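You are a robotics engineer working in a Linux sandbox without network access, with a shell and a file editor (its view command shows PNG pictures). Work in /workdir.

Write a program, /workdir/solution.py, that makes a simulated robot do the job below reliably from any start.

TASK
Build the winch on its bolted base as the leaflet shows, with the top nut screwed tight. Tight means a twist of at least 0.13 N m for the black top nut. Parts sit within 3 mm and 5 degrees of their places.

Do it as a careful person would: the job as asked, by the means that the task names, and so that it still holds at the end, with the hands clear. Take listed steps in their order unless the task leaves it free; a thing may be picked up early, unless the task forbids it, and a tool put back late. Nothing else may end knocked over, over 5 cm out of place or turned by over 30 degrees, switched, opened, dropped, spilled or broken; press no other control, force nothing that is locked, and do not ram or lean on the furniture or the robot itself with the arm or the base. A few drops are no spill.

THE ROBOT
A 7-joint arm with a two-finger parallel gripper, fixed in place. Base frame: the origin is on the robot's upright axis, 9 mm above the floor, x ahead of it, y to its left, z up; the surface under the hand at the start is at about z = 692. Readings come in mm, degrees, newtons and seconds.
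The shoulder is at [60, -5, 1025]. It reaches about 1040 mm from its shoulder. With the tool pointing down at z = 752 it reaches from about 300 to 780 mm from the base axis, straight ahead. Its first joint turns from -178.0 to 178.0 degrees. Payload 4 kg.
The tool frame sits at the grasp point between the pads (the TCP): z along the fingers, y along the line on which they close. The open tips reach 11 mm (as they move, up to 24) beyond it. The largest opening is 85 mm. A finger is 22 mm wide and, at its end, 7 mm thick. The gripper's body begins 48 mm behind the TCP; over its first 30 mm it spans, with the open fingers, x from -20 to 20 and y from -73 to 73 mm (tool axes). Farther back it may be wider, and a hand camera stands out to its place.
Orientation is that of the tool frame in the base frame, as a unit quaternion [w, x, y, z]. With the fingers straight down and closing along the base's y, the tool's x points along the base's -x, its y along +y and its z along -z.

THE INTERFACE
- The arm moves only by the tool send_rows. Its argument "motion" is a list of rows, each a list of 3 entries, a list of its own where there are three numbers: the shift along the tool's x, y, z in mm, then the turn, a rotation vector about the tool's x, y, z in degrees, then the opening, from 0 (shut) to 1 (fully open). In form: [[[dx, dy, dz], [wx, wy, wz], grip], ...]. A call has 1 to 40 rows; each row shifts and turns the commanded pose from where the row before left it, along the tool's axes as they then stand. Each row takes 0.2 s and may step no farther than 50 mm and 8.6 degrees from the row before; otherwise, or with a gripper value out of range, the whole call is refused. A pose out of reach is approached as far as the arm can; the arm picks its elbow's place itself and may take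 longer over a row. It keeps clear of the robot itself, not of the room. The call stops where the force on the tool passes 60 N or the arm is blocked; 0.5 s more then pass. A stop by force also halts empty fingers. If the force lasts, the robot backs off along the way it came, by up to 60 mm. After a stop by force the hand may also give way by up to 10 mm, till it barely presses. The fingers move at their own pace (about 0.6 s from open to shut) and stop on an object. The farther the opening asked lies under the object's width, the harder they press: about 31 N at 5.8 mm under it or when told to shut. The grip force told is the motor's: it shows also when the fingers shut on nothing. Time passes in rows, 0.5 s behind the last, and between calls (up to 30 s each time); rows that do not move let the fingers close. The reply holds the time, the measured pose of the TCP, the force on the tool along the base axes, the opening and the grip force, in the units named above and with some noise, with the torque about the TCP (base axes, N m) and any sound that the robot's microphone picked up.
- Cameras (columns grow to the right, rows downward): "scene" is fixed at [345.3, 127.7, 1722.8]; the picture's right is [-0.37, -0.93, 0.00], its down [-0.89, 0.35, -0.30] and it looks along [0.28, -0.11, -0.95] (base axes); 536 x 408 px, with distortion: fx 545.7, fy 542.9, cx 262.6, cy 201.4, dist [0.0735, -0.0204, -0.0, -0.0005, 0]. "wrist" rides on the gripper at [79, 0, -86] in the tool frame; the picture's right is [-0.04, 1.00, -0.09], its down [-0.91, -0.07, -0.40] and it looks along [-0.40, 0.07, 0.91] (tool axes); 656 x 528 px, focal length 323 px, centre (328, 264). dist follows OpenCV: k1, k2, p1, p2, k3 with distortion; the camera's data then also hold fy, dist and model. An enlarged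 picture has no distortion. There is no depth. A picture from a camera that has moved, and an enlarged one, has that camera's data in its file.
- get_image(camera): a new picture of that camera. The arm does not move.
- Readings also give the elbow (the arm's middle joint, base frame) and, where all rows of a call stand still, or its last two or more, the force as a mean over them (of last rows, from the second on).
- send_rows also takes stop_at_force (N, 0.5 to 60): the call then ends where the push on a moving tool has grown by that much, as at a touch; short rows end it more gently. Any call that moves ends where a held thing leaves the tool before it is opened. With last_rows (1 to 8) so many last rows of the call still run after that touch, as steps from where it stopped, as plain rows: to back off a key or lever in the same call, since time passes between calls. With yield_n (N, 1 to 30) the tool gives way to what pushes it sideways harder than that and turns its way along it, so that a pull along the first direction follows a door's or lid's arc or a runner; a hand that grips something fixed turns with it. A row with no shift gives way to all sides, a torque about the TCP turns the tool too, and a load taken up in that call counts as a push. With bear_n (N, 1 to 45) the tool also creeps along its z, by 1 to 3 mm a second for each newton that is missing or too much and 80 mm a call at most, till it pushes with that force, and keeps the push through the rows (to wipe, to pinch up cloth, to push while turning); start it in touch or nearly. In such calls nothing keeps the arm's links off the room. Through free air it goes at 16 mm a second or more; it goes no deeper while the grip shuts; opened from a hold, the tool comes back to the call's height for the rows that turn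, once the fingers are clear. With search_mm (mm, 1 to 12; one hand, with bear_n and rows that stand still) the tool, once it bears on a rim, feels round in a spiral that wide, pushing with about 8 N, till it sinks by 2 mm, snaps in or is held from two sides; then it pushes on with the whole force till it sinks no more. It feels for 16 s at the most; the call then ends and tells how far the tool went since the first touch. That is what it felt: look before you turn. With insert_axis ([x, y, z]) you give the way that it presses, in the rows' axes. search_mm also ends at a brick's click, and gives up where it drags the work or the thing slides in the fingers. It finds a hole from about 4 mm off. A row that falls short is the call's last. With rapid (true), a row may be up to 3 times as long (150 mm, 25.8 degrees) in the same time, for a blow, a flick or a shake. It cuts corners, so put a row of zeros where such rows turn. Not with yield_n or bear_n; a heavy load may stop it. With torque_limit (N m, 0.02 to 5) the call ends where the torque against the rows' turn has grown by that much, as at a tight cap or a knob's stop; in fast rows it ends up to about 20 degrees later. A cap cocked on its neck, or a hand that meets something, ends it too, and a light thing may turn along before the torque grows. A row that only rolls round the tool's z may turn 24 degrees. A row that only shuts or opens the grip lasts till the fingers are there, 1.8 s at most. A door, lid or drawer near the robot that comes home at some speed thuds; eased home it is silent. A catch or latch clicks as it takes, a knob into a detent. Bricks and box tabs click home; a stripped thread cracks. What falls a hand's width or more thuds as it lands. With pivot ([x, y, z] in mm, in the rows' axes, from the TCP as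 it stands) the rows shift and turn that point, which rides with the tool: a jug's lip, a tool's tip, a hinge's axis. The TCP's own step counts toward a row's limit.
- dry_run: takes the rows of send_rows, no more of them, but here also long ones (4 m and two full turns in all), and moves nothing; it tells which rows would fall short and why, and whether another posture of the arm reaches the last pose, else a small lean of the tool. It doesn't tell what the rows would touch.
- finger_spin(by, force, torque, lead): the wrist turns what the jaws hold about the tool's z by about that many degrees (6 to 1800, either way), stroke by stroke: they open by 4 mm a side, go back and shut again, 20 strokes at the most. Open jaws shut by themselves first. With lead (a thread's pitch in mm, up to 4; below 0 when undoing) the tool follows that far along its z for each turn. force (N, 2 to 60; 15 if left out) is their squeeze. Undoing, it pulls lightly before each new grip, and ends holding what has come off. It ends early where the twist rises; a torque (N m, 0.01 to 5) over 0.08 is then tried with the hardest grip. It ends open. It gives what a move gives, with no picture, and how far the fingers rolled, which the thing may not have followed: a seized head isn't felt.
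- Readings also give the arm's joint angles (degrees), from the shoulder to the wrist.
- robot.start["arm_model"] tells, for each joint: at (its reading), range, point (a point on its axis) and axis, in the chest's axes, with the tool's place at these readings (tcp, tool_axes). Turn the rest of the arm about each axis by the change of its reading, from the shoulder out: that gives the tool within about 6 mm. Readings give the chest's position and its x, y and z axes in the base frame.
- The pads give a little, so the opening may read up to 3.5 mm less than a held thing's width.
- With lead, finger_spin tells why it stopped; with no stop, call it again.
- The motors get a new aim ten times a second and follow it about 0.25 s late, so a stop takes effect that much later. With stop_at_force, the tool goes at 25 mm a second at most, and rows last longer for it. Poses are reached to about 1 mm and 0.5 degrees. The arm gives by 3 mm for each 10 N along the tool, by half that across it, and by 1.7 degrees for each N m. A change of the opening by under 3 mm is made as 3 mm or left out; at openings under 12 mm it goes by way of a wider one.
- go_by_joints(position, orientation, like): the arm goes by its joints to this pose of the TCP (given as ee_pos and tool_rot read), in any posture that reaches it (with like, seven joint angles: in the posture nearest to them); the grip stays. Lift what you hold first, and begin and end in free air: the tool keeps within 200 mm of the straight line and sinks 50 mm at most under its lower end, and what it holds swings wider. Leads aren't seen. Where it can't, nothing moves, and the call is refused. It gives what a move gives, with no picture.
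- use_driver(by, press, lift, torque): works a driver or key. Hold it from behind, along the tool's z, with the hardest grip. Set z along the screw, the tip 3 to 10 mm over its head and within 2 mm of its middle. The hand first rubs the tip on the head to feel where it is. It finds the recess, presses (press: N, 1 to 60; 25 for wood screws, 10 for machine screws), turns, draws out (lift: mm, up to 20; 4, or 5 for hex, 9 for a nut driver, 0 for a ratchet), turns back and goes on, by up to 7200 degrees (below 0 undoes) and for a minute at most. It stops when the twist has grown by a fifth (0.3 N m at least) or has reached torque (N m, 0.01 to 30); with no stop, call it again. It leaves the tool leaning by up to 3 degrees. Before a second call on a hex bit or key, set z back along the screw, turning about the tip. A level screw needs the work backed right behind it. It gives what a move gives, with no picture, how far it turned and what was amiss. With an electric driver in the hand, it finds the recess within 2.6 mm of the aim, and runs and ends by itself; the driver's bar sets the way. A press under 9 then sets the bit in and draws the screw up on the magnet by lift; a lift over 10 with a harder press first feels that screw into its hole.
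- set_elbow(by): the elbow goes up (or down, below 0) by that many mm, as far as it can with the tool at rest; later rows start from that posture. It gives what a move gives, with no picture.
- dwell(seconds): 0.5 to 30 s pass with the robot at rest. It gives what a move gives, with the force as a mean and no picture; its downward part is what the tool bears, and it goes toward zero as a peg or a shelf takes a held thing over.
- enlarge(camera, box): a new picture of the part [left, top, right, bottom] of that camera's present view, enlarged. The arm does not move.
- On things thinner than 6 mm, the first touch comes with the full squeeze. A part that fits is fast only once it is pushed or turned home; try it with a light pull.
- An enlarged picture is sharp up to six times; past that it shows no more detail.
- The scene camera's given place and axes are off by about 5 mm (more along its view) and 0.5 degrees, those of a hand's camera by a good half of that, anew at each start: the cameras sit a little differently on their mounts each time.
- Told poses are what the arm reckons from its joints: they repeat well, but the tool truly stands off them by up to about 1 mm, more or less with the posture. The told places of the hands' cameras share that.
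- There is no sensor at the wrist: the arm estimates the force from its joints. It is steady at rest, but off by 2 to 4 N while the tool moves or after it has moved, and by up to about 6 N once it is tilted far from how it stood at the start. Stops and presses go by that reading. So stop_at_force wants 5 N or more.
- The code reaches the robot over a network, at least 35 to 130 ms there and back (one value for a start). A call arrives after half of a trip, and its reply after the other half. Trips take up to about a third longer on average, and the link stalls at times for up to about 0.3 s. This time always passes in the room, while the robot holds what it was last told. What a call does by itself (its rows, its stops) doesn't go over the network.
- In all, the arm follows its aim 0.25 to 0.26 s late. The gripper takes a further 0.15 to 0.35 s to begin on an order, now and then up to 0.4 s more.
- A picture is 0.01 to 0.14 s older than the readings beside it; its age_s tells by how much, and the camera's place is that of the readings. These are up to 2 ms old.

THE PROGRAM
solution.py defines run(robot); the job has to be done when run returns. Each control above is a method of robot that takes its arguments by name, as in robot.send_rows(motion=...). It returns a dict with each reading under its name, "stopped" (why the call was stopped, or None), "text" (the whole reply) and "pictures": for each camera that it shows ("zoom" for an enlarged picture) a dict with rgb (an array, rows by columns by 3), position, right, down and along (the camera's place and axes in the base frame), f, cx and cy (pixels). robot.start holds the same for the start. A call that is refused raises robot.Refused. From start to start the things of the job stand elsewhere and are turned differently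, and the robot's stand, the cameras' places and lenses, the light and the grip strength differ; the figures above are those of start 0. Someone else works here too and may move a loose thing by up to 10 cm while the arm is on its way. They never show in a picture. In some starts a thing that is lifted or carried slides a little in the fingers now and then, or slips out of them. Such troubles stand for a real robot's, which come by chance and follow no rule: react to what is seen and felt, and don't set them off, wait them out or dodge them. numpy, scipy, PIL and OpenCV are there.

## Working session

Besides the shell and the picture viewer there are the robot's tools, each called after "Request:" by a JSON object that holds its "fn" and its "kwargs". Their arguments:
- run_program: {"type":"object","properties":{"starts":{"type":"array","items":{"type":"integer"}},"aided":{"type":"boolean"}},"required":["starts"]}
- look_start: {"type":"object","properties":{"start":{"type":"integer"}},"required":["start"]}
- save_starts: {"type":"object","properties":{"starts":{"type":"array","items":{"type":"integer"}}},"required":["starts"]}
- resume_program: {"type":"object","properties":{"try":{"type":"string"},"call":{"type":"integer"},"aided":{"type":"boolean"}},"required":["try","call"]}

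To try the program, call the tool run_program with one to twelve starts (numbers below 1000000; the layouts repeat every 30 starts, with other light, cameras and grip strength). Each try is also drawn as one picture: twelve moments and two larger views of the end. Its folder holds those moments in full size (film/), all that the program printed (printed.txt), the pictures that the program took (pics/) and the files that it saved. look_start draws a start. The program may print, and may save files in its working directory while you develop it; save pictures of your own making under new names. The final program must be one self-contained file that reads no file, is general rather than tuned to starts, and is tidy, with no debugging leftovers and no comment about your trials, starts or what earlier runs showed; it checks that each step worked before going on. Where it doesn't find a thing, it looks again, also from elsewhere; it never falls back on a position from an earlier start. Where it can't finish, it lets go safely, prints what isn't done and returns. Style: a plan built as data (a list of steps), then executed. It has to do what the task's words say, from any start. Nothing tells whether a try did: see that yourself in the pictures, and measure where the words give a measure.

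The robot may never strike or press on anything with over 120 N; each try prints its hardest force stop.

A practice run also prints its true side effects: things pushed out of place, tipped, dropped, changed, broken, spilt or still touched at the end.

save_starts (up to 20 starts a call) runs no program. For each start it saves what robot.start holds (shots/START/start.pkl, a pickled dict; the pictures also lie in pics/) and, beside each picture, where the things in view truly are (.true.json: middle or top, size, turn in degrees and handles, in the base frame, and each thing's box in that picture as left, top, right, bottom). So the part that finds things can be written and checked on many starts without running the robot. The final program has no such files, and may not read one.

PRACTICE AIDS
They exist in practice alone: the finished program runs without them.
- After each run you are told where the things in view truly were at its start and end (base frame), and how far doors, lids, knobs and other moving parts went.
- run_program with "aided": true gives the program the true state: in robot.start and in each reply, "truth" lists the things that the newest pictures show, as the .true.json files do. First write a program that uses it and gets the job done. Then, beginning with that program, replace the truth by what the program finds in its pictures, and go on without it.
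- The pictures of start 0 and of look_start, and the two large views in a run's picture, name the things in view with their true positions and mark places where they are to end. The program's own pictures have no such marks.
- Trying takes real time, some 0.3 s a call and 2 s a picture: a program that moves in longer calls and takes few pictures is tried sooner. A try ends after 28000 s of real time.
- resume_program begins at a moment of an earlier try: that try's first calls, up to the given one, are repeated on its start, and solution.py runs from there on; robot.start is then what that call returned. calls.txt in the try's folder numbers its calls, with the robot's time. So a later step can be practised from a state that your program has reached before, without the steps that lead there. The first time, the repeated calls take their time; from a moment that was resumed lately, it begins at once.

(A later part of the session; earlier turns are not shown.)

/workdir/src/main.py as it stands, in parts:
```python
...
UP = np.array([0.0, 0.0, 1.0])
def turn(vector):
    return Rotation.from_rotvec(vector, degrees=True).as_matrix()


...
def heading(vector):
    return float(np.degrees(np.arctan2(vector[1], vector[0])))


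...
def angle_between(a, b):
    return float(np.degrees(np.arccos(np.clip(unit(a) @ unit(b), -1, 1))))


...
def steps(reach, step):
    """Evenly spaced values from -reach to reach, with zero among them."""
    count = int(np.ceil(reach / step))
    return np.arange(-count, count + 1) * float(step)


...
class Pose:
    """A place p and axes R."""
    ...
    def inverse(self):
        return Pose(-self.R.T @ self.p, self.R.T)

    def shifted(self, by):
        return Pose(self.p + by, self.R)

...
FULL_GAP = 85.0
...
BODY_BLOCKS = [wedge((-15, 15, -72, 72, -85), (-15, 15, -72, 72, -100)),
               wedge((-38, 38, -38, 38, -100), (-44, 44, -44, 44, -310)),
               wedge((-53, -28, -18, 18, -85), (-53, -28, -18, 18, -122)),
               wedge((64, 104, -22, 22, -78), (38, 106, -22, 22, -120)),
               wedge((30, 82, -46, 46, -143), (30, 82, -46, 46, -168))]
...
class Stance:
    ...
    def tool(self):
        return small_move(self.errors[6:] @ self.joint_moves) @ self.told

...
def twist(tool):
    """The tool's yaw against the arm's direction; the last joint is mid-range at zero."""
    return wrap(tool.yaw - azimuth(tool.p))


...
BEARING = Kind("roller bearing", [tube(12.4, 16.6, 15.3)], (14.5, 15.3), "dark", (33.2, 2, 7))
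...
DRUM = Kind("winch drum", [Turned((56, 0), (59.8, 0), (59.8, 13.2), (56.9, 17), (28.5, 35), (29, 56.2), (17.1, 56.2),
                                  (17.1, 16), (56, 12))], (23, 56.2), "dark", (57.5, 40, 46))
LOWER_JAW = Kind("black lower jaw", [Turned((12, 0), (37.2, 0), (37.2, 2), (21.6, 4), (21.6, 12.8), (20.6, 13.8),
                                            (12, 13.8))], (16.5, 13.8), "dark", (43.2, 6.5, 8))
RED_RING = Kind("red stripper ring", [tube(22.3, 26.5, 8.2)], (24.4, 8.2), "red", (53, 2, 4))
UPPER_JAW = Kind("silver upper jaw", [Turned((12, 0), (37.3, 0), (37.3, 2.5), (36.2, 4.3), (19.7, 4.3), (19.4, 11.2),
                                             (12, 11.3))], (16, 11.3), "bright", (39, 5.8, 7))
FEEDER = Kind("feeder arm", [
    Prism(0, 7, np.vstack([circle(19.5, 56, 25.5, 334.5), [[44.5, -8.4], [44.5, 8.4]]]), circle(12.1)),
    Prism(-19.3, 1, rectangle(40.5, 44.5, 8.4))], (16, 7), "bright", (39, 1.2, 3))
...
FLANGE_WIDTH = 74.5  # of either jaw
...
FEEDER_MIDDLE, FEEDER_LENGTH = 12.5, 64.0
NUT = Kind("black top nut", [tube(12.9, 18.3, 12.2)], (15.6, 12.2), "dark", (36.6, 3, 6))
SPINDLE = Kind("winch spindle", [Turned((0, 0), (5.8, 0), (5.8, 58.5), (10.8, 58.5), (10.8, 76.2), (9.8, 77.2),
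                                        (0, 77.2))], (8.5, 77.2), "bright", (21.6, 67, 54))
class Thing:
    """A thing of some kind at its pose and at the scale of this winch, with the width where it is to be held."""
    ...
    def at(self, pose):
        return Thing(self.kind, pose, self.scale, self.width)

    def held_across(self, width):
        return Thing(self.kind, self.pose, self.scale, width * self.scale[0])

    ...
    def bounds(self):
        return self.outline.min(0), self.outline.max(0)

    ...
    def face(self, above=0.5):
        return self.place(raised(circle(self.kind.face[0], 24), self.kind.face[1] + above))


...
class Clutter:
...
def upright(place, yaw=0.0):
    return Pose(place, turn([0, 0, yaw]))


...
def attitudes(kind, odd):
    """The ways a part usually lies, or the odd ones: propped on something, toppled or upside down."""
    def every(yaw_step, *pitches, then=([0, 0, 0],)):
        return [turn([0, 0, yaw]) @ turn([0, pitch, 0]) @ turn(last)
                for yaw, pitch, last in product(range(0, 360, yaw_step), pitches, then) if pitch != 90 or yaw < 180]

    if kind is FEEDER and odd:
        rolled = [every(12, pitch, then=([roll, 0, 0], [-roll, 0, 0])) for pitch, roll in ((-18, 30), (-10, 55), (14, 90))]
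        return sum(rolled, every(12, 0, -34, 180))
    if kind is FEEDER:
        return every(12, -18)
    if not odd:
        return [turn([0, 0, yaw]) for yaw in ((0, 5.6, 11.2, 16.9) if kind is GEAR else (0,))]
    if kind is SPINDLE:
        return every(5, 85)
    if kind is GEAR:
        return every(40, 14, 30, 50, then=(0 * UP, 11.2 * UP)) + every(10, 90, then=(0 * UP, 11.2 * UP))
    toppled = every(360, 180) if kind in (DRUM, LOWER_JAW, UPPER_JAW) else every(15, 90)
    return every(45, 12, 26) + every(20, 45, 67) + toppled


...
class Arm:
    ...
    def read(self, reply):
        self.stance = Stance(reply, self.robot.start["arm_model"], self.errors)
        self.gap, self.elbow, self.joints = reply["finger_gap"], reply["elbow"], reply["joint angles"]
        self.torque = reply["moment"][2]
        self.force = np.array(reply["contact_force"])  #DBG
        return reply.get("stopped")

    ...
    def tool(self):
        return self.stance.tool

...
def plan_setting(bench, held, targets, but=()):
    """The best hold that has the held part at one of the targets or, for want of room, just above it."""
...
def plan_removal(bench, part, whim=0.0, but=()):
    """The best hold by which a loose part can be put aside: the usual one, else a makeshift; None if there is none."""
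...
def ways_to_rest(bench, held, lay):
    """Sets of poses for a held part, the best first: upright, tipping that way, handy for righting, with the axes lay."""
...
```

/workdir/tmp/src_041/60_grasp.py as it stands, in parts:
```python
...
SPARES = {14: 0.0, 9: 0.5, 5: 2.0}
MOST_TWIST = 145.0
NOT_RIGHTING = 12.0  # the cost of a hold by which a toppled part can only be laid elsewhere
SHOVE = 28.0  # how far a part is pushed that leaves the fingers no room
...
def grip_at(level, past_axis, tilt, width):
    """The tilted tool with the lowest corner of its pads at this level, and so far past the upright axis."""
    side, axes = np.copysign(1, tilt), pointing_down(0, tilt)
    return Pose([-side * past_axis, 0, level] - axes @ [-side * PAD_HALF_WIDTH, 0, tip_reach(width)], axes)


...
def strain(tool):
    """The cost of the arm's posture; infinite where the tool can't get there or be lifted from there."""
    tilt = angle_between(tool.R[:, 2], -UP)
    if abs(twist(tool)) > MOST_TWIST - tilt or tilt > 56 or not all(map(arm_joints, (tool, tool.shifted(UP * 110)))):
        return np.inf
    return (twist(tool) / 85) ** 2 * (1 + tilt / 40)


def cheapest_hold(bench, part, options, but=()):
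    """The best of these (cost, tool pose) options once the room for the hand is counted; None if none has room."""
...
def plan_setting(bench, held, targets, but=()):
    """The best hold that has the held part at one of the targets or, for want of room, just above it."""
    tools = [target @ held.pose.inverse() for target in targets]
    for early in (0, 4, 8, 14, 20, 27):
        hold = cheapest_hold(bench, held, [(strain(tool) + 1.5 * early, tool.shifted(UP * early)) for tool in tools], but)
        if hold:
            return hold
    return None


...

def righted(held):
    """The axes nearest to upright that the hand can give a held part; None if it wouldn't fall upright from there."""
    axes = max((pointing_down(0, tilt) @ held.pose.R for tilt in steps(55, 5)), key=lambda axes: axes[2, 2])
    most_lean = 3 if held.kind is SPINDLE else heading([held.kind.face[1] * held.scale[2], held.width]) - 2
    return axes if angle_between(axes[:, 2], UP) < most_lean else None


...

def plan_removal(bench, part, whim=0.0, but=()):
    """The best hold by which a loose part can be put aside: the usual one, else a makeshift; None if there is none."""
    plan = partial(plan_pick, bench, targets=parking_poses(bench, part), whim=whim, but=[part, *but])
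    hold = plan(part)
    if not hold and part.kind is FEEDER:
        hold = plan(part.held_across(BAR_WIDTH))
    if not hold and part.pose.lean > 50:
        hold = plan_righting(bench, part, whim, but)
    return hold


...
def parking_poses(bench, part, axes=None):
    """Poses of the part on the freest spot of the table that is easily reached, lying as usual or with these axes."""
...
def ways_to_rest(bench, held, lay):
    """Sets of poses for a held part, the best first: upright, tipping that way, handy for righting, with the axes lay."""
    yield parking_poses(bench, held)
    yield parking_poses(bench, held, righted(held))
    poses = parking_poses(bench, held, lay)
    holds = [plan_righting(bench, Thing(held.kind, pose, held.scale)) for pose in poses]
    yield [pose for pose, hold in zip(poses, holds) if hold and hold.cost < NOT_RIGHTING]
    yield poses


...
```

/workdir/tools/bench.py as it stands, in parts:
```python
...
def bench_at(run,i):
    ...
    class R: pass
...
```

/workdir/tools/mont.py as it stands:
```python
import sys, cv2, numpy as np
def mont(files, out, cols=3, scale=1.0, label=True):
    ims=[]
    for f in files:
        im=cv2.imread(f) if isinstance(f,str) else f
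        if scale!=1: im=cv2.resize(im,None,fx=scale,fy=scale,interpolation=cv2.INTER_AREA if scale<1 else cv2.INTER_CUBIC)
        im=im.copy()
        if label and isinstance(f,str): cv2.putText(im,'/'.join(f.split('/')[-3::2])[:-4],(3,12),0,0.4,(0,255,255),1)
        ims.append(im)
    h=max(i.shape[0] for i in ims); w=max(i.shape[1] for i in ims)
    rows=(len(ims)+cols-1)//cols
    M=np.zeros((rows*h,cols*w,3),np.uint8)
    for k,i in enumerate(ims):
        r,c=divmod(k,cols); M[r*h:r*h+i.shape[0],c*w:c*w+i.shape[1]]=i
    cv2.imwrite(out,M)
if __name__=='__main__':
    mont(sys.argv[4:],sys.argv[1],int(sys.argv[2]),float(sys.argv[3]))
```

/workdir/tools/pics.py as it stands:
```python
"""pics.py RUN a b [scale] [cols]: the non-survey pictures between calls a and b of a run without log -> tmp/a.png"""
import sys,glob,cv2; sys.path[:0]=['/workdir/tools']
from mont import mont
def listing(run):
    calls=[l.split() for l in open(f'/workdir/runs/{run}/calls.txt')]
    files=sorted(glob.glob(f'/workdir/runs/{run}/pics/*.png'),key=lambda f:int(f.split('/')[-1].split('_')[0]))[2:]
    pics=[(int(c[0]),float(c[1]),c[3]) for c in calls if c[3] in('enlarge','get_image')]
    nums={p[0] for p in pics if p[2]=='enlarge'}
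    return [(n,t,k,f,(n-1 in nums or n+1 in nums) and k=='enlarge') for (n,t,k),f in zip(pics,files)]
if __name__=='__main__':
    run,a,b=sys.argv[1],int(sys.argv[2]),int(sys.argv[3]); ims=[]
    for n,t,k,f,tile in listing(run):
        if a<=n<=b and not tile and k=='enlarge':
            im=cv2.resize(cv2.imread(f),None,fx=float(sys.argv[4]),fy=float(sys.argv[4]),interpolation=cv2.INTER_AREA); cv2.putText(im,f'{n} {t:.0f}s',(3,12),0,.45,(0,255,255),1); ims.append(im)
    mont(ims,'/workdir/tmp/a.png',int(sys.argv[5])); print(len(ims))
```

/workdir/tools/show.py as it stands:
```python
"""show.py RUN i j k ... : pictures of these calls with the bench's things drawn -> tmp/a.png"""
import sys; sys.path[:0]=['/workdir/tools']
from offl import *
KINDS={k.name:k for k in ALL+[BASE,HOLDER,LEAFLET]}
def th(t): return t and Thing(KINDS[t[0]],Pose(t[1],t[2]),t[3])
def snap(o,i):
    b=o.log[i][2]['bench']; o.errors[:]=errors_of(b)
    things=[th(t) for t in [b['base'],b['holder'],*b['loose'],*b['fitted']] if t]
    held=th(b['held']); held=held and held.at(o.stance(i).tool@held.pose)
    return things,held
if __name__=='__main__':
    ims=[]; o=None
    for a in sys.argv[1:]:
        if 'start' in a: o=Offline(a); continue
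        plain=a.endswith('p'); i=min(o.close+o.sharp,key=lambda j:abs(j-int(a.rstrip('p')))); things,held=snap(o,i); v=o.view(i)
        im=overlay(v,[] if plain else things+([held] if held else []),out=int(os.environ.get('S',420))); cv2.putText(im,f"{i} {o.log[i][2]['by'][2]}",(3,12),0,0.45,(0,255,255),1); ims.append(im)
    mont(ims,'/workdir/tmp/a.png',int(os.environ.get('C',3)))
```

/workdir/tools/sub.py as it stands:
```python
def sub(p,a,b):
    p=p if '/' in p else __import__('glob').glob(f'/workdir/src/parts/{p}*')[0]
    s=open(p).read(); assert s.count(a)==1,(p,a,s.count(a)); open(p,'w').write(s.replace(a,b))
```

```bash
cd /workdir && cat src/parts/40_arm.py src/parts/50_bench.py; cat tools/build.sh; cat tools/resume.py; ls runs/041_start113/pics | sed -n 1,10p; ls runs/041_start113/film
```

```text
# ---------------------------------------------------------------- the arm

FELL_SHORT, NO_WAY = "the arm fell short", "there is no clear way"


class Arm:
    """Moves the tool to poses of the base frame and keeps the newest readings."""

    def __init__(self, robot):
        self.robot, self.errors = robot, np.zeros(13)
        self.read(robot.start)
        self.opening = min(self.gap, FULL_GAP)

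    def read(self, reply):
        self.stance = Stance(reply, self.robot.start["arm_model"], self.errors)
        self.gap, self.elbow, self.joints = reply["finger_gap"], reply["elbow"], reply["joint angles"]
        self.torque = reply["moment"][2]
        self.force = np.array(reply["contact_force"])  #DBG
        return reply.get("stopped")

    @property
    def tool(self):
        return self.stance.tool

    def row(self, step):
        return [step.p.tolist(), turn_vector(step.R).tolist(), self.opening / FULL_GAP]

    def follow(self, poses, **options):
        """Goes through the poses, one row each, and comes to rest. Returns why the move was stopped, if it was."""
        for first in range(0, len(poses), 38):
            leg = [self.tool, *poses[first:first + 38]]
            leg += leg[-1:] * 2
            rows = [self.row(before.inverse() @ after) for before, after in zip(leg, leg[1:])]
            stopped = self.read(self.robot.send_rows(motion=rows, **options))
            miss = leg[-1].inverse() @ self.tool
            if stopped or length(miss.p) > 8 or length(turn_vector(miss.R)) > 3:
                return stopped or FELL_SHORT
        return None

    def move(self, goal, step=40.0, **options):
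        return self.follow(way(self.tool, goal, step), **options)

    def sink_to(self, goal, **options):
        """Comes down to the pose in two short legs, so that the joints' friction is taken up in that direction."""
        return self.move(goal.shifted(UP * 2.5), 4, **options) or self.move(goal, 4, **options)

    def raise_elbow(self):
        joints = arm_joints(self.tool)
        if joints and length(joints[0] - self.elbow) > 60:
            self.read(self.robot.set_elbow(by=200))

    def go_by_joints(self, goal):
        """Goes to the pose in the posture with the elbow up and the wrist unwound. Returns whether there was a way."""
        x, y, z, w = Rotation.from_matrix(goal.R).as_quat().tolist()
        like = [azimuth(goal.p), 35, 0, 85, 0, 50, -twist(goal)]
        try:
            self.read(self.robot.go_by_joints(position=goal.p.tolist(), orientation=[w, x, y, z], like=like))
        except self.robot.Refused:
            return False
        return True

    def set_gap(self, gap):
        self.opening = float(np.clip(gap, 0, FULL_GAP))
        self.read(self.robot.send_rows(motion=[self.row(Pose([0, 0, 0]))]))


# ---------------------------------------------------------------- the workplace

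# Where the hand looks from at the height of its start: (radius, azimuth against the base's, tilt).
SURVEYS = [[(530, 0, 16), (560, -32, 14), (360, -33, 26), (320, 0, 7), (360, 33, 26), (560, 32, 14)],
           [(550, 14, 16), (600, 43, 10), (325, 22, 13), (325, -22, 13), (600, -43, 10), (550, -14, 16)]]
# Where the hand looks at the post's top from: (twist, tilt, the tool's place along its x and y, height).
CALIBRATION = [(0, 15, -20, 60, 140), (0, 15, -20, -60, 110), (-80, 20, -30, 40, 90), (-80, 0, 0, 0, 35),
               (0, -18, 40, 0, 70), (0, 0, 0, 0, 35), (80, 0, 0, 0, 35), (80, 20, -30, -40, 90), (0, 25, -8, 0, 35)]
TABLE_BELOW_START = (200.0, 430.0)
ROOM = 18.0  # what the hand keeps clear of everything on its ways


class Bench:
    """What is known of the workplace, with the looks that tell it and the ways through it."""

    def __init__(self, robot, kinds):
        self.robot, self.arm = robot, Arm(robot)
        self.lens = View(robot.start["pictures"]["wrist"])
        self.bracket = self.arm.tool.inverse() @ self.lens.told
        self.ceiling = self.arm.tool.p[2]
        self.base = self.holder = self.leaflet = self.clutter = self.palette = None
        self.surveys = cycle(SURVEYS[::-1])
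        self.bare = False  # where the last survey has seen bare table
        self.stale = False  # whether something has been seen to have moved
        self.wanted, self.loose, self.fitted = list(kinds), [], []
        self.held = None  # the part in the hand, with its pose in the tool frame

    def things(self, but=()):
        things = self.base, self.holder, self.leaflet, *self.loose, *self.fitted
        return [thing for thing in things if thing and thing not in but]

    def neighbours(self, part, but=()):
        return [thing for thing in self.things([part, *but]) if thing.distance(part.top) < 120]

    def missing(self):
        kinds = list(self.wanted)
        for part in self.loose + self.fitted:
            kinds.remove(part.kind)
        return kinds

    @property
    def table(self):
        return self.base.pose.p[2]

    def distance(self, points, but=(), far=ROOM):
        """How far each point is from whatever stands on the table, as far as that matters."""
        distance = np.minimum(self.clutter.distance(points), far)
        for thing in self.things(but):
            near = ((points > thing.bounds[0] - far) & (points < thing.bounds[1] + far)).all(1)
            if near.any():
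                distance[near] = np.minimum(distance[near], thing.distance(points[near]))
        return distance

    def is_clear(self, poses, room=ROOM):
        points = hand_points(round(self.arm.opening), 9.0)
        if self.held:
            points = np.vstack([points, self.held.outline[::3]])
        return all(self.distance(pose.apply(points)).min() >= room for pose in poses)

    def tightness(self, tool, gap, but=()):
        """How cramped the hand is at this pose: zero with room to spare, and infinite where it may touch."""
        points = hand_points(round(gap))
        need = 0.5 + 0.035 * (points[:, 2].max() - points[:, 2])
        points = tool.apply(points)
        if (points[:, 2] - need).min() < self.table or (self.distance(points, but) < need).any():
            return np.inf
        room = min((self.distance(points + way_out(tool) * rise, but) - need).min() for rise in (4, 20))
        return 0.15 * max(6 - room, 0) ** 2 if room > 0 else np.inf

    def has_room(self, tool, gap, but):
        return self.tightness(tool, gap, but) < np.inf

    def route(self, start, goal):
        """The poses up, across and down: by the lowest clear way, else by the highest narrow one, else None."""
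        rises = np.array([0, 10, 25, *range(50, 350, 35)])
        ends = [np.unique(np.minimum(pose.p[2] + rises, self.table + 380)) for pose in (start, goal)]
        for room in (ROOM, ROOM / 4):
            for first, last in sorted(product(*ends), key=sum, reverse=room < ROOM):
                up, over = start.at_height(first), goal.at_height(last)
                poses = way(start, up, 20) + [up] + way(up, over) + [over] + way(over, goal, 20)
                if all(arm_joints(pose, 0) for pose in poses[2:]) and self.is_clear([up, over, *way(up, over, 15)], room):
                    return poses
        return None

    def can_reach(self, pose):
        return self.is_clear([pose]) and self.route(self.arm.tool, pose) is not None

    def go(self, goal):
        poses = self.route(self.arm.tool, goal)
        return self.arm.follow(poses) if poses else NO_WAY

    def travel(self, goal):
        """Goes to the goal; failing that, or with the wrist wound up, once more from a fresh posture high up."""
        stopped = self.go(goal)
        if stopped in (FELL_SHORT, NO_WAY) or not stopped and abs(self.arm.joints[4]) > 115:
            dbg("unwind", self.arm.joints, stopped)  #DBG
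            station = self.station(500, azimuth(self.base.pose.p), 18)
            if not self.go(station):
                self.arm.go_by_joints(station)
            stopped = self.go(goal)
            dbg("unwound", self.arm.joints)  #DBG
        if stopped:
            raise Trouble(f"the hand didn't arrive: {stopped}")
        self.arm.raise_elbow()

    def view(self, picture):
        return View(picture, self.arm.stance)

    def wide_look(self):
        view = self.view(self.robot.get_image(camera="wrist")["pictures"]["wrist"])
        view.name_colours(self.palette)
        return view

    def enlarged(self, corner, size):
        return self.robot.enlarge(camera="wrist", box=[int(n) for n in (*corner, *corner + size)])["pictures"]["zoom"]

    def sharp_look(self):
        """The whole view at twice the size, joined from four pictures."""
        half = self.lens.size // 2
        pictures = [self.enlarged(half * corner, half) for corner in ((0, 0), (1, 0), (0, 1), (1, 1))]
        a, b, c, d = (picture["rgb"] for picture in pictures)
        view = self.view({**pictures[0], "rgb": joined(joined(a, b, 1), joined(c, d, 1), 0)})
        self.palette = view.name_colours(self.palette)
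        return view

    def close_look(self, points, border=8.0):
        """An enlarged picture of these points."""
        points = (self.arm.tool @ self.bracket @ small_move(self.arm.errors)).inverse().apply(points)
        low, high = (self.lens.to_pixels(points + [side, side, 0]) for side in (-border, border))
        size = np.rint(self.lens.size * np.clip(((high.max(0) - low.min(0)) / self.lens.size).max(), 1 / 6, 0.9))
        corner = np.rint(np.clip((low.min(0) + high.max(0) - size) / 2, 0, self.lens.size - size))
        return self.view(self.enlarged(corner, size))

    def station(self, radius, direction, tilt):
        return Pose(polar(radius, direction, self.ceiling) + SHOULDER * [1, 1, 0], pointing_down(direction, tilt))

    def look_from(self, stations, direction):
        views = []
        self.arm.set_gap(FULL_GAP)
        for radius, aside, tilt in stations:
            station = self.station(radius, direction + aside, tilt)
            if self.base is None:
                self.arm.move(station)
            elif self.can_reach(station):
                self.travel(station)
            views.append(self.sharp_look())
        return views

    def unfold(self, direction):
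        """Brings the arm, high over the table, from whatever posture into the usual one."""
        stations = [self.station(radius, direction + aside, tilt).shifted(UP * 50)
                    for aside, (radius, tilt) in product((0, -25, 25), ((400, 0), (500, 18)))]
        for start in (self.arm.tool.at_height(self.ceiling + 50), stations[1]):
            self.arm.move(start)
            if any(map(self.arm.go_by_joints, stations)):
                break

    def find_base(self):
        """Looks for the base where the scene camera shows it, then to either side of that."""
        levels = self.ceiling - np.arange(*TABLE_BELOW_START, 4)
        scene = View(self.robot.start["pictures"]["scene"])
        scene.name_colours()
        patch, middle = (azimuth(scene.hit(pixel, levels.mean())) for pixel in (scene.widest_wood()[0], scene.centre))
        self.base, self.loose = None, []
        for direction in (patch, middle, middle - 25, middle + 25):
            self.unfold(direction)
            self.palette = None
            views = self.look_from(SURVEYS[0], direction)
            base = find_base(views, levels)
            if support(base, views) > 0.5:
                self.base, self.ceiling = base, base.pose.p[2] + 310
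                return views
            self.arm.errors[:] = 0
        raise Trouble("the winch's base isn't in sight")

    def calibrate(self):
        """Measures the base and the robot's errors together, from all round the post."""
        top, views = self.base.place(raised(circle(12, 8), POST_TOP)), []
        for aside, tilt, *place in CALIBRATION:
            yaw = azimuth(top.mean(0)) + aside
            pose = Pose(upright(top.mean(0), yaw).apply(place), pointing_down(yaw, tilt))
            pose = next(filter(self.can_reach, (pose.shifted(UP * rise) for rise in (0, 10, 50, 90, 130))), None)
            if pose:
                self.travel(pose)
                views.append(self.close_look(top))
                if tilt:
                    views.append(self.close_look(self.base.place(raised(circle(62, 12), DISC_TOP)), 4))
        casting = Thing(CASTING, self.base.pose, self.base.scale)
        casting = best_match([casting], grid(steps(3, 1.5), steps(3, 1.5), steps(9, 1.5)), views, 3)
        casting = fit(casting, views, slack(yaw=3, scale=0.03, mount=1, joints=0.05), reaches=(5, 3, 1.5, 0.7, 0.4))
        if len(views) < 8 or support(casting, views, play=0.3) < 0.55:
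            raise Trouble("the post can't be measured")
        self.base = Thing(BASE, casting.pose, casting.scale)

    def take_stock(self, views, odd=False):
        """Finds the holder, the parts still wanted and all else in these views."""
        chart = Chart(self.base.pose.p, views, self.bare)
        self.holder = find_holder(chart, self.base) or self.holder
        self.loose = [part for part in self.loose if not is_gone(part, views, self.neighbours(part))]
        self.loose += find_parts(self.missing(), chart, self.base.scale, self.things(), odd)
        self.clutter, self.bare, self.stale = Clutter(chart, self.things()), chart.table, False
        dbg("stock", len(self.loose), "missing", [kind.name for kind in self.missing()])  #DBG

    def rise(self):
        """Goes straight up, to the height of the surveys or as near to it as the arm reaches with ease."""
        poses = way(self.arm.tool, self.arm.tool.at_height(max(self.ceiling, self.arm.tool.p[2])), 20)
        self.arm.follow(list(takewhile(lambda pose: arm_joints(pose.shifted(UP * 55), 0), poses)))

    def survey(self):
        """Looks over the table anew, and once more from elsewhere if a part stays missing."""
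        self.rise()
        for odd in (False, True):
            self.take_stock(self.look_from(next(self.surveys), azimuth(self.base.pose.p)), odd)
            if not self.missing():
                break

    def hidden_share(self, part, eye):
        rays = np.linspace(part.face(2.0), eye, 40)
        return (self.distance(rays.reshape(-1, 3), [part]).reshape(40, -1).min(0) < 0).mean()

    def in_plain_view(self, tool):
        """The pose raised till the least of the held part is hidden from the camera."""
        return min((tool.shifted(UP * rise) for rise in range(0, 90, 15)),
                   key=lambda pose: self.hidden_share(self.held.at(pose @ self.held.pose), pose.apply(self.bracket.p)))

    def viewpoint(self, part, side):
        """A clear pose from which the camera sees the part from near by, and from this side."""
        best, least = None, np.inf
        slants = [(18, 0), (0, 50), (28, -60), (-12, 120), (34, -130)]
        for rank, ((tilt, outward), height, aside) in enumerate(product(slants, (200, 260, 340), (70, 120, 30))):
            axes = pointing_down(azimuth(part.top), tilt)
            eye = upright(part.top, azimuth(part.top)).apply([outward, side * aside, height])
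            pose = Pose(eye - axes @ self.bracket.p, axes)
            if rank < least and arm_joints(pose) and self.is_clear([pose]):
                cost = rank + 100 * self.hidden_share(part, eye)
                best, least = (pose, cost) if cost < least else (best, least)
        return best

    def look_at(self, part, up_to=-np.inf):
        """Enlarged pictures from either side of a part, and of the space above it up to some height."""
        views, points = [], np.vstack([part.outline, part.outline + UP * max(up_to - part.pose.p[2], 0)])
        poses = filter(None, (self.viewpoint(part, side) for side in (-1, 1)))
        for pose in sorted(poses, key=lambda pose: length(pose.p - self.arm.tool.p)):
            self.travel(pose)
            views.append(self.close_look(points, 12))
        if not views:
            raise Trouble(f"the {part.kind.name} can't be looked at")
        return views

    def check_surroundings(self, part):
        """Notes whether anything in view, this part aside, is no longer where it was."""
        view = self.wide_look()
        gone = [other for other in self.loose if other is not part and is_gone(other, [view], self.things([other]))
                and self.clutter.distance(np.linspace(other.top, view.camera.p, 40)).min() > 10]
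        self.stale |= bool(gone) or self.clutter.has_moved(view)
        if self.stale: dbg("moved", [other.kind.name for other in gone])  #DBG

    def inspect(self, part):
        """Measures a loose part anew from near by. Forgets it, and returns None, if it isn't there."""
        views, others = self.look_at(part), self.neighbours(part)
        self.check_surroundings(part)
        self.loose.remove(part)
        part = fit_loose(part, views, others)
        if part:
            self.loose.insert(0, part)
        return part
#!/bin/bash
# build.sh [extra.py ...] : src/main.py = parts; solution.py = main + extras + recorder.  build.sh final : solution.py = parts without lines marked #DBG
cd /workdir; (cat src/parts/*.py; echo; echo "dbg = lambda *a: None") > src/main.py
if [ "$1" = final ]; then cat src/parts/*.py | grep -v '#DBG' > solution.py; elif [ "$1" != main ]; then cat src/main.py "$@" src/dev.py > solution.py; fi
python3 -m py_compile solution.py src/main.py
"""resume.py RUN:call:step[:nsteps] ... : builds solution.py that goes on with PLAN[step:] from the bench as logged before that call (case chosen by ee_pos)"""
import sys,pickle,os,numpy as np
def plain(x): return x.tolist() if isinstance(x,np.ndarray) else [plain(y) for y in x] if isinstance(x,(list,tuple)) else x
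cases=[]
for a in sys.argv[1:]:
    run,*n=a.split(':'); call,step,n=([*map(int,n),1])[:3]
    log=pickle.load(open(f'/workdir/runs/{run}/log.pkl','rb'))
    s=next(r['bench'] for _,_,r in log[call::-1] if isinstance(r,dict) and 'bench' in r)
    s={k:plain(v) for k,v in s.items()}; s.update(model=log[0][2]['arm_model'],at=plain(log[call][2]['ee_pos']),step=step,n=n); cases.append(s)
    print(a,log[call][2]['t'],[l.strip() for l in open(f'/workdir/runs/{run}/calls.txt') if l.startswith(f'{call} ')])
open('/workdir/tmp/dev_resume.py','w').write(f'''
_CASES={cases!r}
def _restore(self,_S):
    K={{k.name:k for k in _all+[BASE,HOLDER,LEAFLET]}}; th=lambda t:t and Thing(K[t[0]],Pose(t[1],t[2]),t[3]); b=self.bench
    b.arm.errors[:]=_S['errors'] if 'errors' in _S else np.r_[_S['mount'][0],turn_vector(np.array(_S['mount'][1])),np.zeros(7)]; b.base,b.holder,b.leaflet=(th(_S[k]) for k in ('base','holder','leaflet'))
    b.loose,b.fitted=list(map(th,_S['loose'])),list(map(th,_S['fitted'])); b.ceiling=b.table+310; b.stale=True
    class C: distance=lambda s,p:np.full(p.shape[:-1],999.)
    b.clutter=C(); b.rise(); b.travel(b.station(530,azimuth(b.base.pose.p),16)); b.arm.set_gap(85); b.sharp_look()
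_all=[s.arguments[0] for s in PLAN if s.arguments]
def run(robot):
    global PLAN
    S=min(_CASES,key=lambda c:length(np.subtract(c['at'],robot.start['ee_pos'])))
    robot.start['arm_model']=S['model']; robot.start['pictures']=robot.get_image(camera='wrist')['pictures']; fitter=Fitter(robot,_all); _restore(fitter,S)
    PLAN=PLAN[S['step']:S['step']+S['n']]+PLAN[-1:]
    for number,step in enumerate(PLAN):
        for fitter.attempt in range(number==0,3):
            checkpoint(fitter,number)
            try:
                step.action(fitter,*step.arguments); break
            except (Trouble,robot.Refused) as trouble:
                print(f"{{step.title}}: {{trouble}}"); fitter.withdraw()
        else:
            globals()['SUMMARY']='NOT DONE'; return
''')
os.system('/workdir/tools/build.sh tmp/dev_resume.py')
000_scene.json
000_scene.png
000_wrist.json
000_wrist.png
006_zoom.json
006_zoom.png
007_zoom.json
007_zoom.png
008_zoom.json
008_zoom.png
00_0s.png
01_79s.png
02_243s.png
03_385s.png
04_599s.png
05_1178s.png
06_1469s.png
07_2023s.png
08_2555s.png
09_3156s.png
10_4339s.png
11_4634s.png
```

```bash
cd /workdir && python3 tools/pics.py 041_start113 350 760 0.3 7; python3 - <<'E'
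import sys; sys.path[:0]=['/workdir/tools']
from pics import listing
print([(n,round(t)) for n,t,k,f,tile in listing('041_start113') if k=='enlarge' and not tile and 340<n<800])
E
```

```text
35
[(341, 612), (343, 614), (349, 621), (354, 630), (361, 642), (363, 644), (365, 648), (367, 652), (370, 658), (372, 661), (379, 677), (384, 687), (456, 787), (458, 790), (461, 796), (463, 798), (470, 810), (475, 818), (546, 917), (548, 920), (551, 926), (553, 929), (560, 940), (565, 949), (637, 1048), (639, 1051), (642, 1057), (644, 1060), (651, 1072), (656, 1080), (727, 1178), (729, 1181), (732, 1187), (734, 1190), (741, 1201), (746, 1210), (755, 1225), (757, 1228)]
```

View /workdir/tmp/a.png

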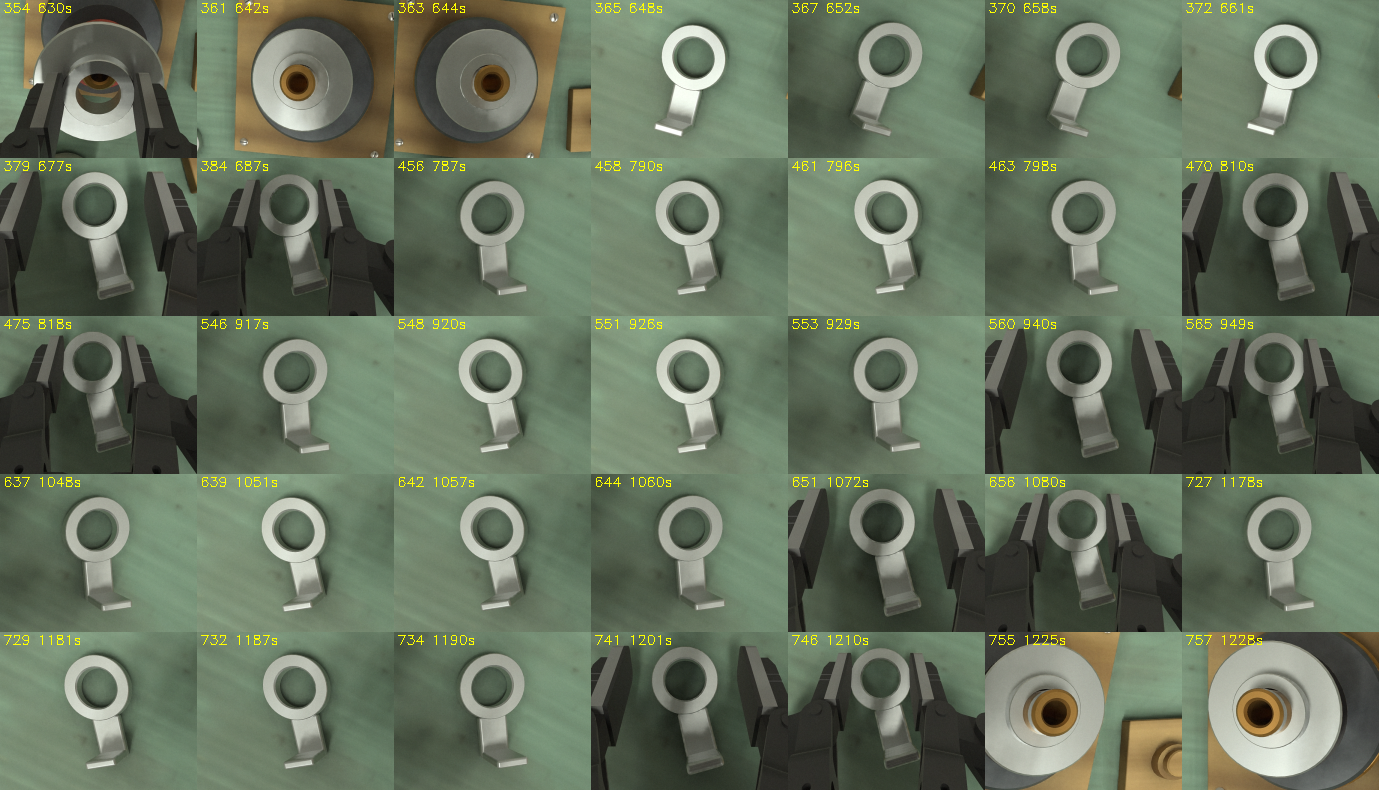

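```bash
cd /workdir; cp solution.py tmp/final_041.py; cat tools/bench.py; cat src/dev.py; cat tools/sub.py; cat tools/rep.sh; grep -n "feeder\|park" runs/040_start23/printed.txt | head -40; ls runs | tail -20; df -h /workdir | tail -1
```

```text
"""bench_at(run, i): the Bench as it was at picture call i (clutter from the last survey before)"""
import sys; sys.path[:0]=['/workdir/tools']
from show import *
def bench_at(run,i):
    o=Offline(run); i=min(o.close+o.wide,key=lambda j:abs(j-i)); snap(o,i); s=o.log[i][2]['bench']
    class R: pass
    r=R(); r.start=dict(o.state(i),arm_model=o.model); w=o.wide[0]; r.start['pictures']={'wrist':rgb(o.log[w][2]['pictures']['wrist'])}
    b=Bench(r,ALL); b.bracket=tool_of(o.state(w)).inverse()@b.lens.told; b.arm.errors[:]=o.errors
    b.base,b.holder,b.leaflet,b.held=(th(s[k]) for k in ('base','holder','leaflet','held')); b.loose=list(map(th,s['loose'])); b.fitted=list(map(th,s['fitted']))
    b.ceiling=b.table+310
    idx=[j for j in o.sharp if j<i][-6:]; j=next(j for j in o.close if j>idx[-1] and 'calibrate' not in o.log[j][2]['by']); s2=o.log[j][2]['bench']
    b.chart=Chart(b.base.pose.p,o.views(idx)); b.clutter=Clutter(b.chart,[t for t in (b.base,b.holder,b.leaflet) if t]+list(map(th,s2['loose']+s2['fitted'])))
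    return o,b


_real_run = run
def checkpoint(fitter, number):
    import pickle
    b = fitter.bench
    th = lambda t: t and (t.kind.name, t.pose.p, t.pose.R, t.scale)
    dbg('=== step', number, PLAN[number].title, 'attempt', fitter.attempt)
    globals()['FITTER'] = fitter
def run(robot):
    import pickle, time
    log = []
    def strip(r):
        return {k: ({c: {a: b for a, b in p.items() if a != 'rgb'} for c, p in v.items()} if k == 'pictures' else v) for k, v in r.items()}
    class Rec:
        start = robot.start
        Refused = robot.Refused
        def __getattr__(self, name):
            def call(**kw):
                try:
                    r = getattr(robot, name)(**kw)
                except robot.Refused as e:
                    log.append((name, kw, str(e))); print('  #%d REFUSED' % (len(log) - 1), name, str(e)[:150]); raise
                log.append((name, kw, strip(r)))
                if name in ('enlarge', 'get_image') and 'FITTER' in globals():
                    b = FITTER.bench; th = lambda t: t and (t.kind.name, t.pose.p, t.pose.R, t.scale)
                    log[-1][2]['bench'] = dict(errors=b.arm.errors.copy(), base=th(b.base), holder=th(b.holder), leaflet=th(b.leaflet), held=th(b.held), loose=list(map(th, b.loose)), fitted=list(map(th, b.fitted)))
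                    import sys; log[-1][2]['by'] = [sys._getframe(i).f_code.co_name for i in range(1, 6)]
                odd = [l for l in r['text'].split('\n') if any(w in l for w in ('sound', 'thud', 'crack', 'reach', 'left'))]
                if odd and name != 'set_elbow': print('  #%d' % (len(log) - 1), odd)
                return r
            return call
    log.append(('start', {}, strip(robot.start)))
    globals()['dbg'] = lambda *a: print('  #%d' % (len(log) - 1), *a)
    t0 = time.time()
    try:
        _real_run(Rec())
    finally:
        pickle.dump(log, open('log.pkl', 'wb'))
        print(' ' * 2500)
        print('real %.0f s, cpu %.0f s' % (time.time() - t0, time.process_time()), globals().get('SUMMARY', ''))
def sub(p,a,b):
    p=p if '/' in p else __import__('glob').glob(f'/workdir/src/parts/{p}*')[0]
    s=open(p).read(); assert s.count(a)==1,(p,a,s.count(a)); open(p,'w').write(s.replace(a,b))
#!/bin/bash
# rep.sh RUN : the notable lines of each try
for d in /workdir/runs/$1_*; do echo "--- $(basename $d)"; grep -v "^  #[0-9]*  \|=== step\| pick \|^ *$" $d/printed.txt | grep -v "stock 13 missing \[\]" | sed 's/  */ /g' | cut -c1-${2:-170}; done
3:  #33 stock 12 missing ['feeder arm']
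6:  #55 stock 12 missing ['feeder arm']
8:  #88 stock 12 missing ['feeder arm']
49:  #223 park feeder arm
50:  #228   fit feeder arm [0.51 0.28 0.48 0.51 0.32 0.39 0.5  0.51] 3 [546.6, 125.0, 775.6] lean 90.5
52:  #228 shove feeder arm [-24.  14.   0.] level 1
54:  #266 stock 8 missing ['feeder arm']
119:  #491 === step 11 put on the feeder arm attempt 0
120:  #496   fit feeder arm [0.74 0.74 0.46 0.66 0.46 0.48 0.75 0.75] 6 [530.7, 129.7, 776.2] lean 89.3
122:  #496 park feeder arm
123:  #501   fit feeder arm [0.71 0.67 0.36 0.66 0.71 0.43 0.65 0.71] 4 [530.9, 130.2, 776.2] lean 89.2
125:  #501 pick feeder arm cost 0.3 tilt 35 twist -31 spare 14 width 61
127:  #512   fit feeder arm [0.64 0.69 0.7  0.65] 1 [585.2, 197.8, 790.1] lean 89.5
130:  #517 parked lean 90 low -0.8
132:  #551 stock 2 missing ['feeder arm']
135:  #588   fit feeder arm [0.77 0.79 0.79 0.76 0.69 0.73 0.75 0.76] 2 [586.1, 197.3, 777.9] lean 89.4
137:  #588 park feeder arm
138:  #593   fit feeder arm [0.78 0.7  0.7  0.77 0.77 0.75 0.76 0.78] 7 [586.0, 197.3, 776.1] lean 89.2
140:  #593 pick feeder arm cost 0.0 tilt 35 twist -7 spare 14 width 61
142:  #603   fit feeder arm [0.65 0.66 0.69 0.52] 1 [445.3, 70.0, 809.1] lean 0.4
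145:  #608 parked lean 0 low 19.1
146:  #613   fit feeder arm [0.07 0.23 0.14 0.27 0.12 0.14 0.22 0.27 0.06 0.27 0.14 0.25 0.21 0.21
149:  #613   fit feeder arm [0.33 0.42 0.43 0.42 0.37 0.37 0.37 0.37 0.36 0.42 0.48 0.46 0.54 0.44
152:  #613 pick feeder arm cost 1.4 tilt -0 twist -29 spare 14 width 37
154:put on the feeder arm: the feeder arm has moved
155:  #621 === step 11 put on the feeder arm attempt 1
156:  #626   fit feeder arm [0.35 0.35 0.35 0.35 0.34 0.34 0.33 0.4  0.4  0.36 0.49 0.49 0.72 0.68
159:  #626 pick feeder arm cost 2.2 tilt 29 twist -9 spare 14 width 37
161:  #638   fit feeder arm [0.7  0.61 0.67 0.68] 0 [631.0, -2.3, 897.5] lean 0.1
164:  #647   fit feeder arm [0.88 0.88 0.87 0.72] 0 [630.9, -3.3, 869.9] lean 0.0
038_start80
038_start81
038_start82
039_start23
039_start24
039_start25
039_start26
039_start27
039_start28
040_start23
040_start27
040_start53
040_start57
040_start83
041_start113
041_start29
041_start54
041_start55
041_start56
041_start58
/dev/vda        252G   15G   67G  18% /
```

```bash
cd /workdir && tools/build.sh main; cat > tmp/t70.py <<'E'
import sys; sys.path[:0]=['/workdir/tools']
from bench import *
o,b=bench_at('040_start23',588)
print('table',b.table,b.base.scale,[t.kind.name for t in b.loose])
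b.loose=[t for t in b.loose if t.kind is not FEEDER]
def tilt_of(tool): return np.degrees(np.arcsin(tool.R[2,0]))
for yaw in (-149,179,0,90):
    f=Thing(FEEDER,Pose([596,197,b.table+7*b.base.scale[2]],turn([0,0,yaw])@turn([180,0,0])),b.base.scale)
    b.loose.insert(0,f)
    h=plan_removal(b,f)
    print('yaw',yaw,'cost %.1f tilt %.0f twist %.0f width %.0f'%(h.cost,tilt_of(h.tool),twist(h.tool),h.width))
    b.loose.remove(f)
    held=Thing(FEEDER,h.tool.inverse()@f.pose,f.scale,h.width)
    for k,poses in enumerate(ways_to_rest(b,held,f.pose.R)):
        s=plan_setting(b,held,poses)
        if s:
            p=held.at(s.tool@held.pose); print('  set',k,'tilt %.0f lean %.0f low %.1f'%(tilt_of(s.tool),p.pose.lean,p.bounds[0][2]-b.table)); break
E
python3 tmp/t70.py
```

```text
table 757.6402984372422 [0.95 0.95 1.1 ] ['black top nut', 'winch spindle', 'feeder arm']
yaw -149 cost 3.8 tilt 50 twist -3 width 37
  set 1 tilt -55 lean 75 low 27.0
yaw 179 cost 3.8 tilt 50 twist 7 width 37
  set 1 tilt -55 lean 75 low 27.0
yaw 0 cost 14.4 tilt 0 twist 132 width 37
  set 2 tilt 0 lean 180 low 0.0
yaw 90 cost 5.9 tilt 50 twist -83 width 37
  set 1 tilt -55 lean 75 low 27.0
```

```bash
cd /workdir && cat > tmp/e70.py <<'E'
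import sys; sys.path[:0]=['/workdir/tools']
from sub import sub
p='/workdir/src/parts/60_grasp.py'; s=open(p).read()
a=s.index('def righted(held):'); b=s.index('def plan_removal(')
s=s[:a]+'''def tipping(held, lay):
    """The cost and the axes at which a held part that lay with the axes lay falls upright, if the hand can give any.

    A feeder arm that lay on its back is only rolled onto its side, to be taken again from there.
    """
    if held.kind is FEEDER:
        most_lean = 98 if lay[2, 2] < -0.5 and abs(held.pose.R[1, 0]) > 0.7 else 60
    else:
        most_lean = 3 if held.kind is SPINDLE else heading([held.kind.face[1] * held.scale[2], held.width]) - 2
    options = [(NOT_RIGHTING, None)]
    for tool in (pointing_down(0, tilt) for tilt in steps(55, 5)):
        lean = angle_between(tool @ held.pose.R[:, 2], UP)
        fall = max((held.outline @ tool[2]).min() - (BODY_BLOCKS @ tool[2]).min() + 6, 0)
        if lean < most_lean and fall < max(EARLY):
            options.append((lean / 20 + fall / 6, tool @ held.pose.R))
    return min(options, key=lambda option: option[0])


def toppled_handles(part):
    """Where a toppled part can be held, the best first: a place in its own frame, the tool's yaws, and its width."""
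    middle, either_way = UP * max(part.kind.grip[1:]), np.array([0, 180])
    if part.kind in (LOWER_JAW, UPPER_JAW):
        yield UP, steps(180, 15), FLANGE_WIDTH
    elif part.kind is FEEDER and abs(part.pose.R[2, 0]) < 0.7:
        yield [FEEDER_MIDDLE, 0, 3], part.pose.yaw + 90 + either_way, FEEDER_LENGTH
        if abs(part.pose.R[2, 1]) < 0.7:
            yield middle, part.pose.yaw + 180 + steps(28, 14), part.kind.grip[0]
    elif part.kind is not DRUM:
        yield middle, heading(part.pose.R[:, 2]) + either_way, part.kind.grip[0]


def plan_righting(bench, part, whim=0.0, but=()):
    """The best hold on a toppled part, if possible one by which it can be tipped upright."""
    for place, yaws, width in toppled_handles(part):
        held, middle, options = part.held_across(width), part.place(place), []
        depth = min(7, middle[2] - part.bounds[0][2] - 1.5, middle[2] - bench.table - 1.2)
        for yaw, (tilt, past_axis) in product(yaws, ((0, 11), (25, 5), (-25, 5), (35, 2.5), (-35, 2.5), (50, 0))):
            tool = upright(middle, yaw) @ grip_at(-depth, past_axis, tilt, held.width)
            cost, _ = tipping(held.at(tool.inverse() @ part.pose), part.pose.R)
            options.append((cost + strain(tool) + whim * np.random.random(), tool))
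        hold = held.width < FULL_GAP - 2 and cheapest_hold(bench, held, options, [part, *but])
        if hold:
            return hold
    return None


'''+s[b:]
open(p,'w').write(s)
sub('60','''    yield parking_poses(bench, held)
    yield parking_poses(bench, held, righted(held))
''','''    if angle_between(lay[:, 2], UP) < TOPPLED:
        yield parking_poses(bench, held)
    yield parking_poses(bench, held, tipping(held, lay)[1])
''')
sub('60','if not hold and part.pose.lean > 50:','if not hold and part.pose.lean > TOPPLED:')
sub('60','for early in (0, 4, 8, 14, 20, 27):','for early in EARLY:')
sub('60','''MOST_TWIST = 145.0
''','''EARLY = (0, 4, 8, 14, 20, 27)  # how far above its place a part may be let go, for want of room
MOST_TWIST = 145.0
TOPPLED = 50.0  # the lean from which a part counts as toppled
''')
sub('35','''product(range(0, 360, yaw_step), pitches, then) if pitch != 90 or yaw < 180]''','''product(range(0, 360, yaw_step), pitches, then)
                if pitch != 90 or yaw < 180 or kind is FEEDER]''')
sub('35','every(12, 0, -34, 180))','every(12, 0, -34, 90, 180))')
E
python3 tmp/e70.py && tools/build.sh main && cat > tmp/t70.py <<'E'
import sys,time; sys.path[:0]=['/workdir/tools']
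from bench import *
o,b=bench_at('040_start23',588)
b.loose=[t for t in b.loose if t.kind is not FEEDER]
def tilt_of(tool): return np.degrees(np.arcsin(tool.R[2,0]))
cases=[(FEEDER,turn([180,0,0])),(FEEDER,turn([0,14,0])@turn([90,0,0])),(FEEDER,turn([0,90,0])),(SPINDLE,turn([0,85,0])),(LOWER_JAW,turn([180,0,0])),(UPPER_JAW,turn([180,0,0])),(BEARING,turn([0,90,0])),(RED_RING,turn([0,90,0])),(NUT,turn([0,90,0]))]
for kind,R in cases:
  for yaw in (-149,-60,0,90):
    t0=time.time()
    f=Thing(kind,Pose([0,0,0],turn([0,0,yaw])@R),b.base.scale); f=f.at(f.pose.shifted([596,197,b.table-f.bounds[0][2]]))
    b.loose.insert(0,f)
    h=plan_removal(b,f)
    b.loose.remove(f)
    if not h: print(kind.name,'lean %.0f'%f.pose.lean,yaw,'NO HOLD'); continue
    line='%s lean %.0f yaw %d cost %.1f tilt %.0f twist %.0f w %.0f'%(kind.name[-8:],f.pose.lean,yaw,h.cost,tilt_of(h.tool),twist(h.tool),h.width)
    held=Thing(kind,h.tool.inverse()@f.pose,f.scale,h.width)
    for k,poses in enumerate(ways_to_rest(b,held,f.pose.R)):
        s=plan_setting(b,held,poses)
        if s:
            p=held.at(s.tool@held.pose); line+=' -> set %d tilt %.0f lean %.0f low %.0f'%(k,tilt_of(s.tool),p.pose.lean,p.bounds[0][2]-b.table); break
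    print(line,'%.0fs'%(time.time()-t0))
E
python3 tmp/t70.py
```

```text
eder arm lean 180 yaw -149 cost 6.3 tilt 50 twist -80 w 61 -> set 0 tilt -45 lean 85 low 0 0s
eder arm lean 180 yaw -60 cost 4.3 tilt 50 twist 11 w 61 -> set 0 tilt -45 lean 85 low 0 0s
eder arm lean 180 yaw 0 cost 5.8 tilt -35 twist 70 w 61 -> set 0 tilt 55 lean 90 low 0 0s
eder arm lean 180 yaw 90 cost 4.4 tilt 50 twist -22 w 61 -> set 0 tilt -45 lean 85 low 0 0s
eder arm lean 90 yaw -149 cost 2.0 tilt 50 twist -80 w 61 -> set 0 tilt -40 lean 0 low 0 0s
eder arm lean 90 yaw -60 cost 0.0 tilt 50 twist 11 w 61 -> set 0 tilt -40 lean 0 low 0 0s
eder arm lean 90 yaw 0 cost 1.8 tilt 35 twist 71 w 61 -> set 0 tilt -45 lean 10 low 0 0s
eder arm lean 90 yaw 90 cost 1.8 tilt 0 twist -21 w 61 -> set 0 tilt 55 lean 35 low 0 0s
eder arm lean 90 yaw -149 cost 16.3 tilt 55 twist 11 w 37 -> set 0 tilt -35 lean 0 low 0 0s
eder arm lean 90 yaw -60 cost 1.6 tilt -35 twist -79 w 37 -> set 0 tilt 55 lean 0 low 0 0s
eder arm lean 90 yaw 0 cost 1.8 tilt 0 twist -20 w 37 -> set 0 tilt 55 lean 35 low 0 0s
eder arm lean 90 yaw 90 cost 1.2 tilt -35 twist 69 w 37 -> set 0 tilt 55 lean 0 low 0 0s
 spindle lean 85 yaw -149 cost 3.9 tilt 50 twist 13 w 20 -> set 0 tilt -35 lean 0 low 0 0s
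 spindle lean 85 yaw -60 cost 12.7 tilt 0 twist -73 w 20 -> set 1 tilt -0 lean 85 low 0 1s
 spindle lean 85 yaw 0 cost 12.0 tilt 0 twist -18 w 20 -> set 1 tilt -0 lean 85 low 0 1s
 spindle lean 85 yaw 90 cost 5.4 tilt -35 twist 62 w 20 -> set 0 tilt 50 lean 0 low 0 0s
ower jaw lean 180 yaw -149 cost 5.5 tilt 50 twist -5 w 70 -> set 0 tilt -55 lean 75 low 14 0s
ower jaw lean 180 yaw -60 cost 5.5 tilt 50 twist -5 w 70 -> set 0 tilt -55 lean 75 low 14 0s
ower jaw lean 180 yaw 0 cost 5.5 tilt 50 twist -5 w 70 -> set 0 tilt -55 lean 75 low 14 0s
ower jaw lean 180 yaw 90 cost 5.5 tilt 50 twist -5 w 70 -> set 0 tilt -55 lean 75 low 14 0s
pper jaw lean 180 yaw -149 cost 5.5 tilt 50 twist -5 w 70 -> set 0 tilt -55 lean 75 low 14 0s
pper jaw lean 180 yaw -60 cost 5.5 tilt 50 twist -5 w 70 -> set 0 tilt -55 lean 75 low 14 0s
pper jaw lean 180 yaw 0 cost 5.5 tilt 50 twist -5 w 70 -> set 0 tilt -55 lean 75 low 14 0s
pper jaw lean 180 yaw 90 cost 5.5 tilt 50 twist -5 w 70 -> set 0 tilt -55 lean 75 low 14 0s
 bearing lean 90 yaw -149 cost 2.7 tilt 55 twist 11 w 31 -> set 0 tilt -35 lean 0 low 0 0s
 bearing lean 90 yaw -60 cost 14.5 tilt 40 twist 103 w 31 -> set 0 tilt -45 lean 5 low 0 0s
 bearing lean 90 yaw 0 cost 1.8 tilt 0 twist -20 w 31 -> set 0 tilt 55 lean 35 low 0 0s
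 bearing lean 90 yaw 90 cost 5.1 tilt -40 twist 67 w 31 -> set 0 tilt 50 lean 0 low 0 0s
per ring lean 90 yaw -149 cost 2.6 tilt 55 twist 11 w 50 -> set 0 tilt -35 lean 0 low 0 0s
per ring lean 90 yaw -60 cost 20.5 tilt 40 twist 102 w 50 -> set 0 tilt -45 lean 5 low 0 0s
per ring lean 90 yaw 0 cost 1.8 tilt 0 twist -20 w 50 -> set 0 tilt 55 lean 35 low 0 0s
per ring lean 90 yaw 90 cost 4.7 tilt -38 twist 55 w 50 -> set 0 tilt 50 lean 0 low 0 0s
 top nut lean 90 yaw -149 cost 2.6 tilt 55 twist 11 w 35 -> set 0 tilt -35 lean 0 low 0 0s
 top nut lean 90 yaw -60 cost 14.5 tilt 40 twist 103 w 35 -> set 0 tilt -45 lean 5 low 0 0s
 top nut lean 90 yaw 0 cost 1.8 tilt 0 twist -20 w 35 -> set 0 tilt 55 lean 35 low 0 0s
 top nut lean 90 yaw 90 cost 5.1 tilt -40 twist 67 w 35 -> set 0 tilt 50 lean 0 low 0 0s
```

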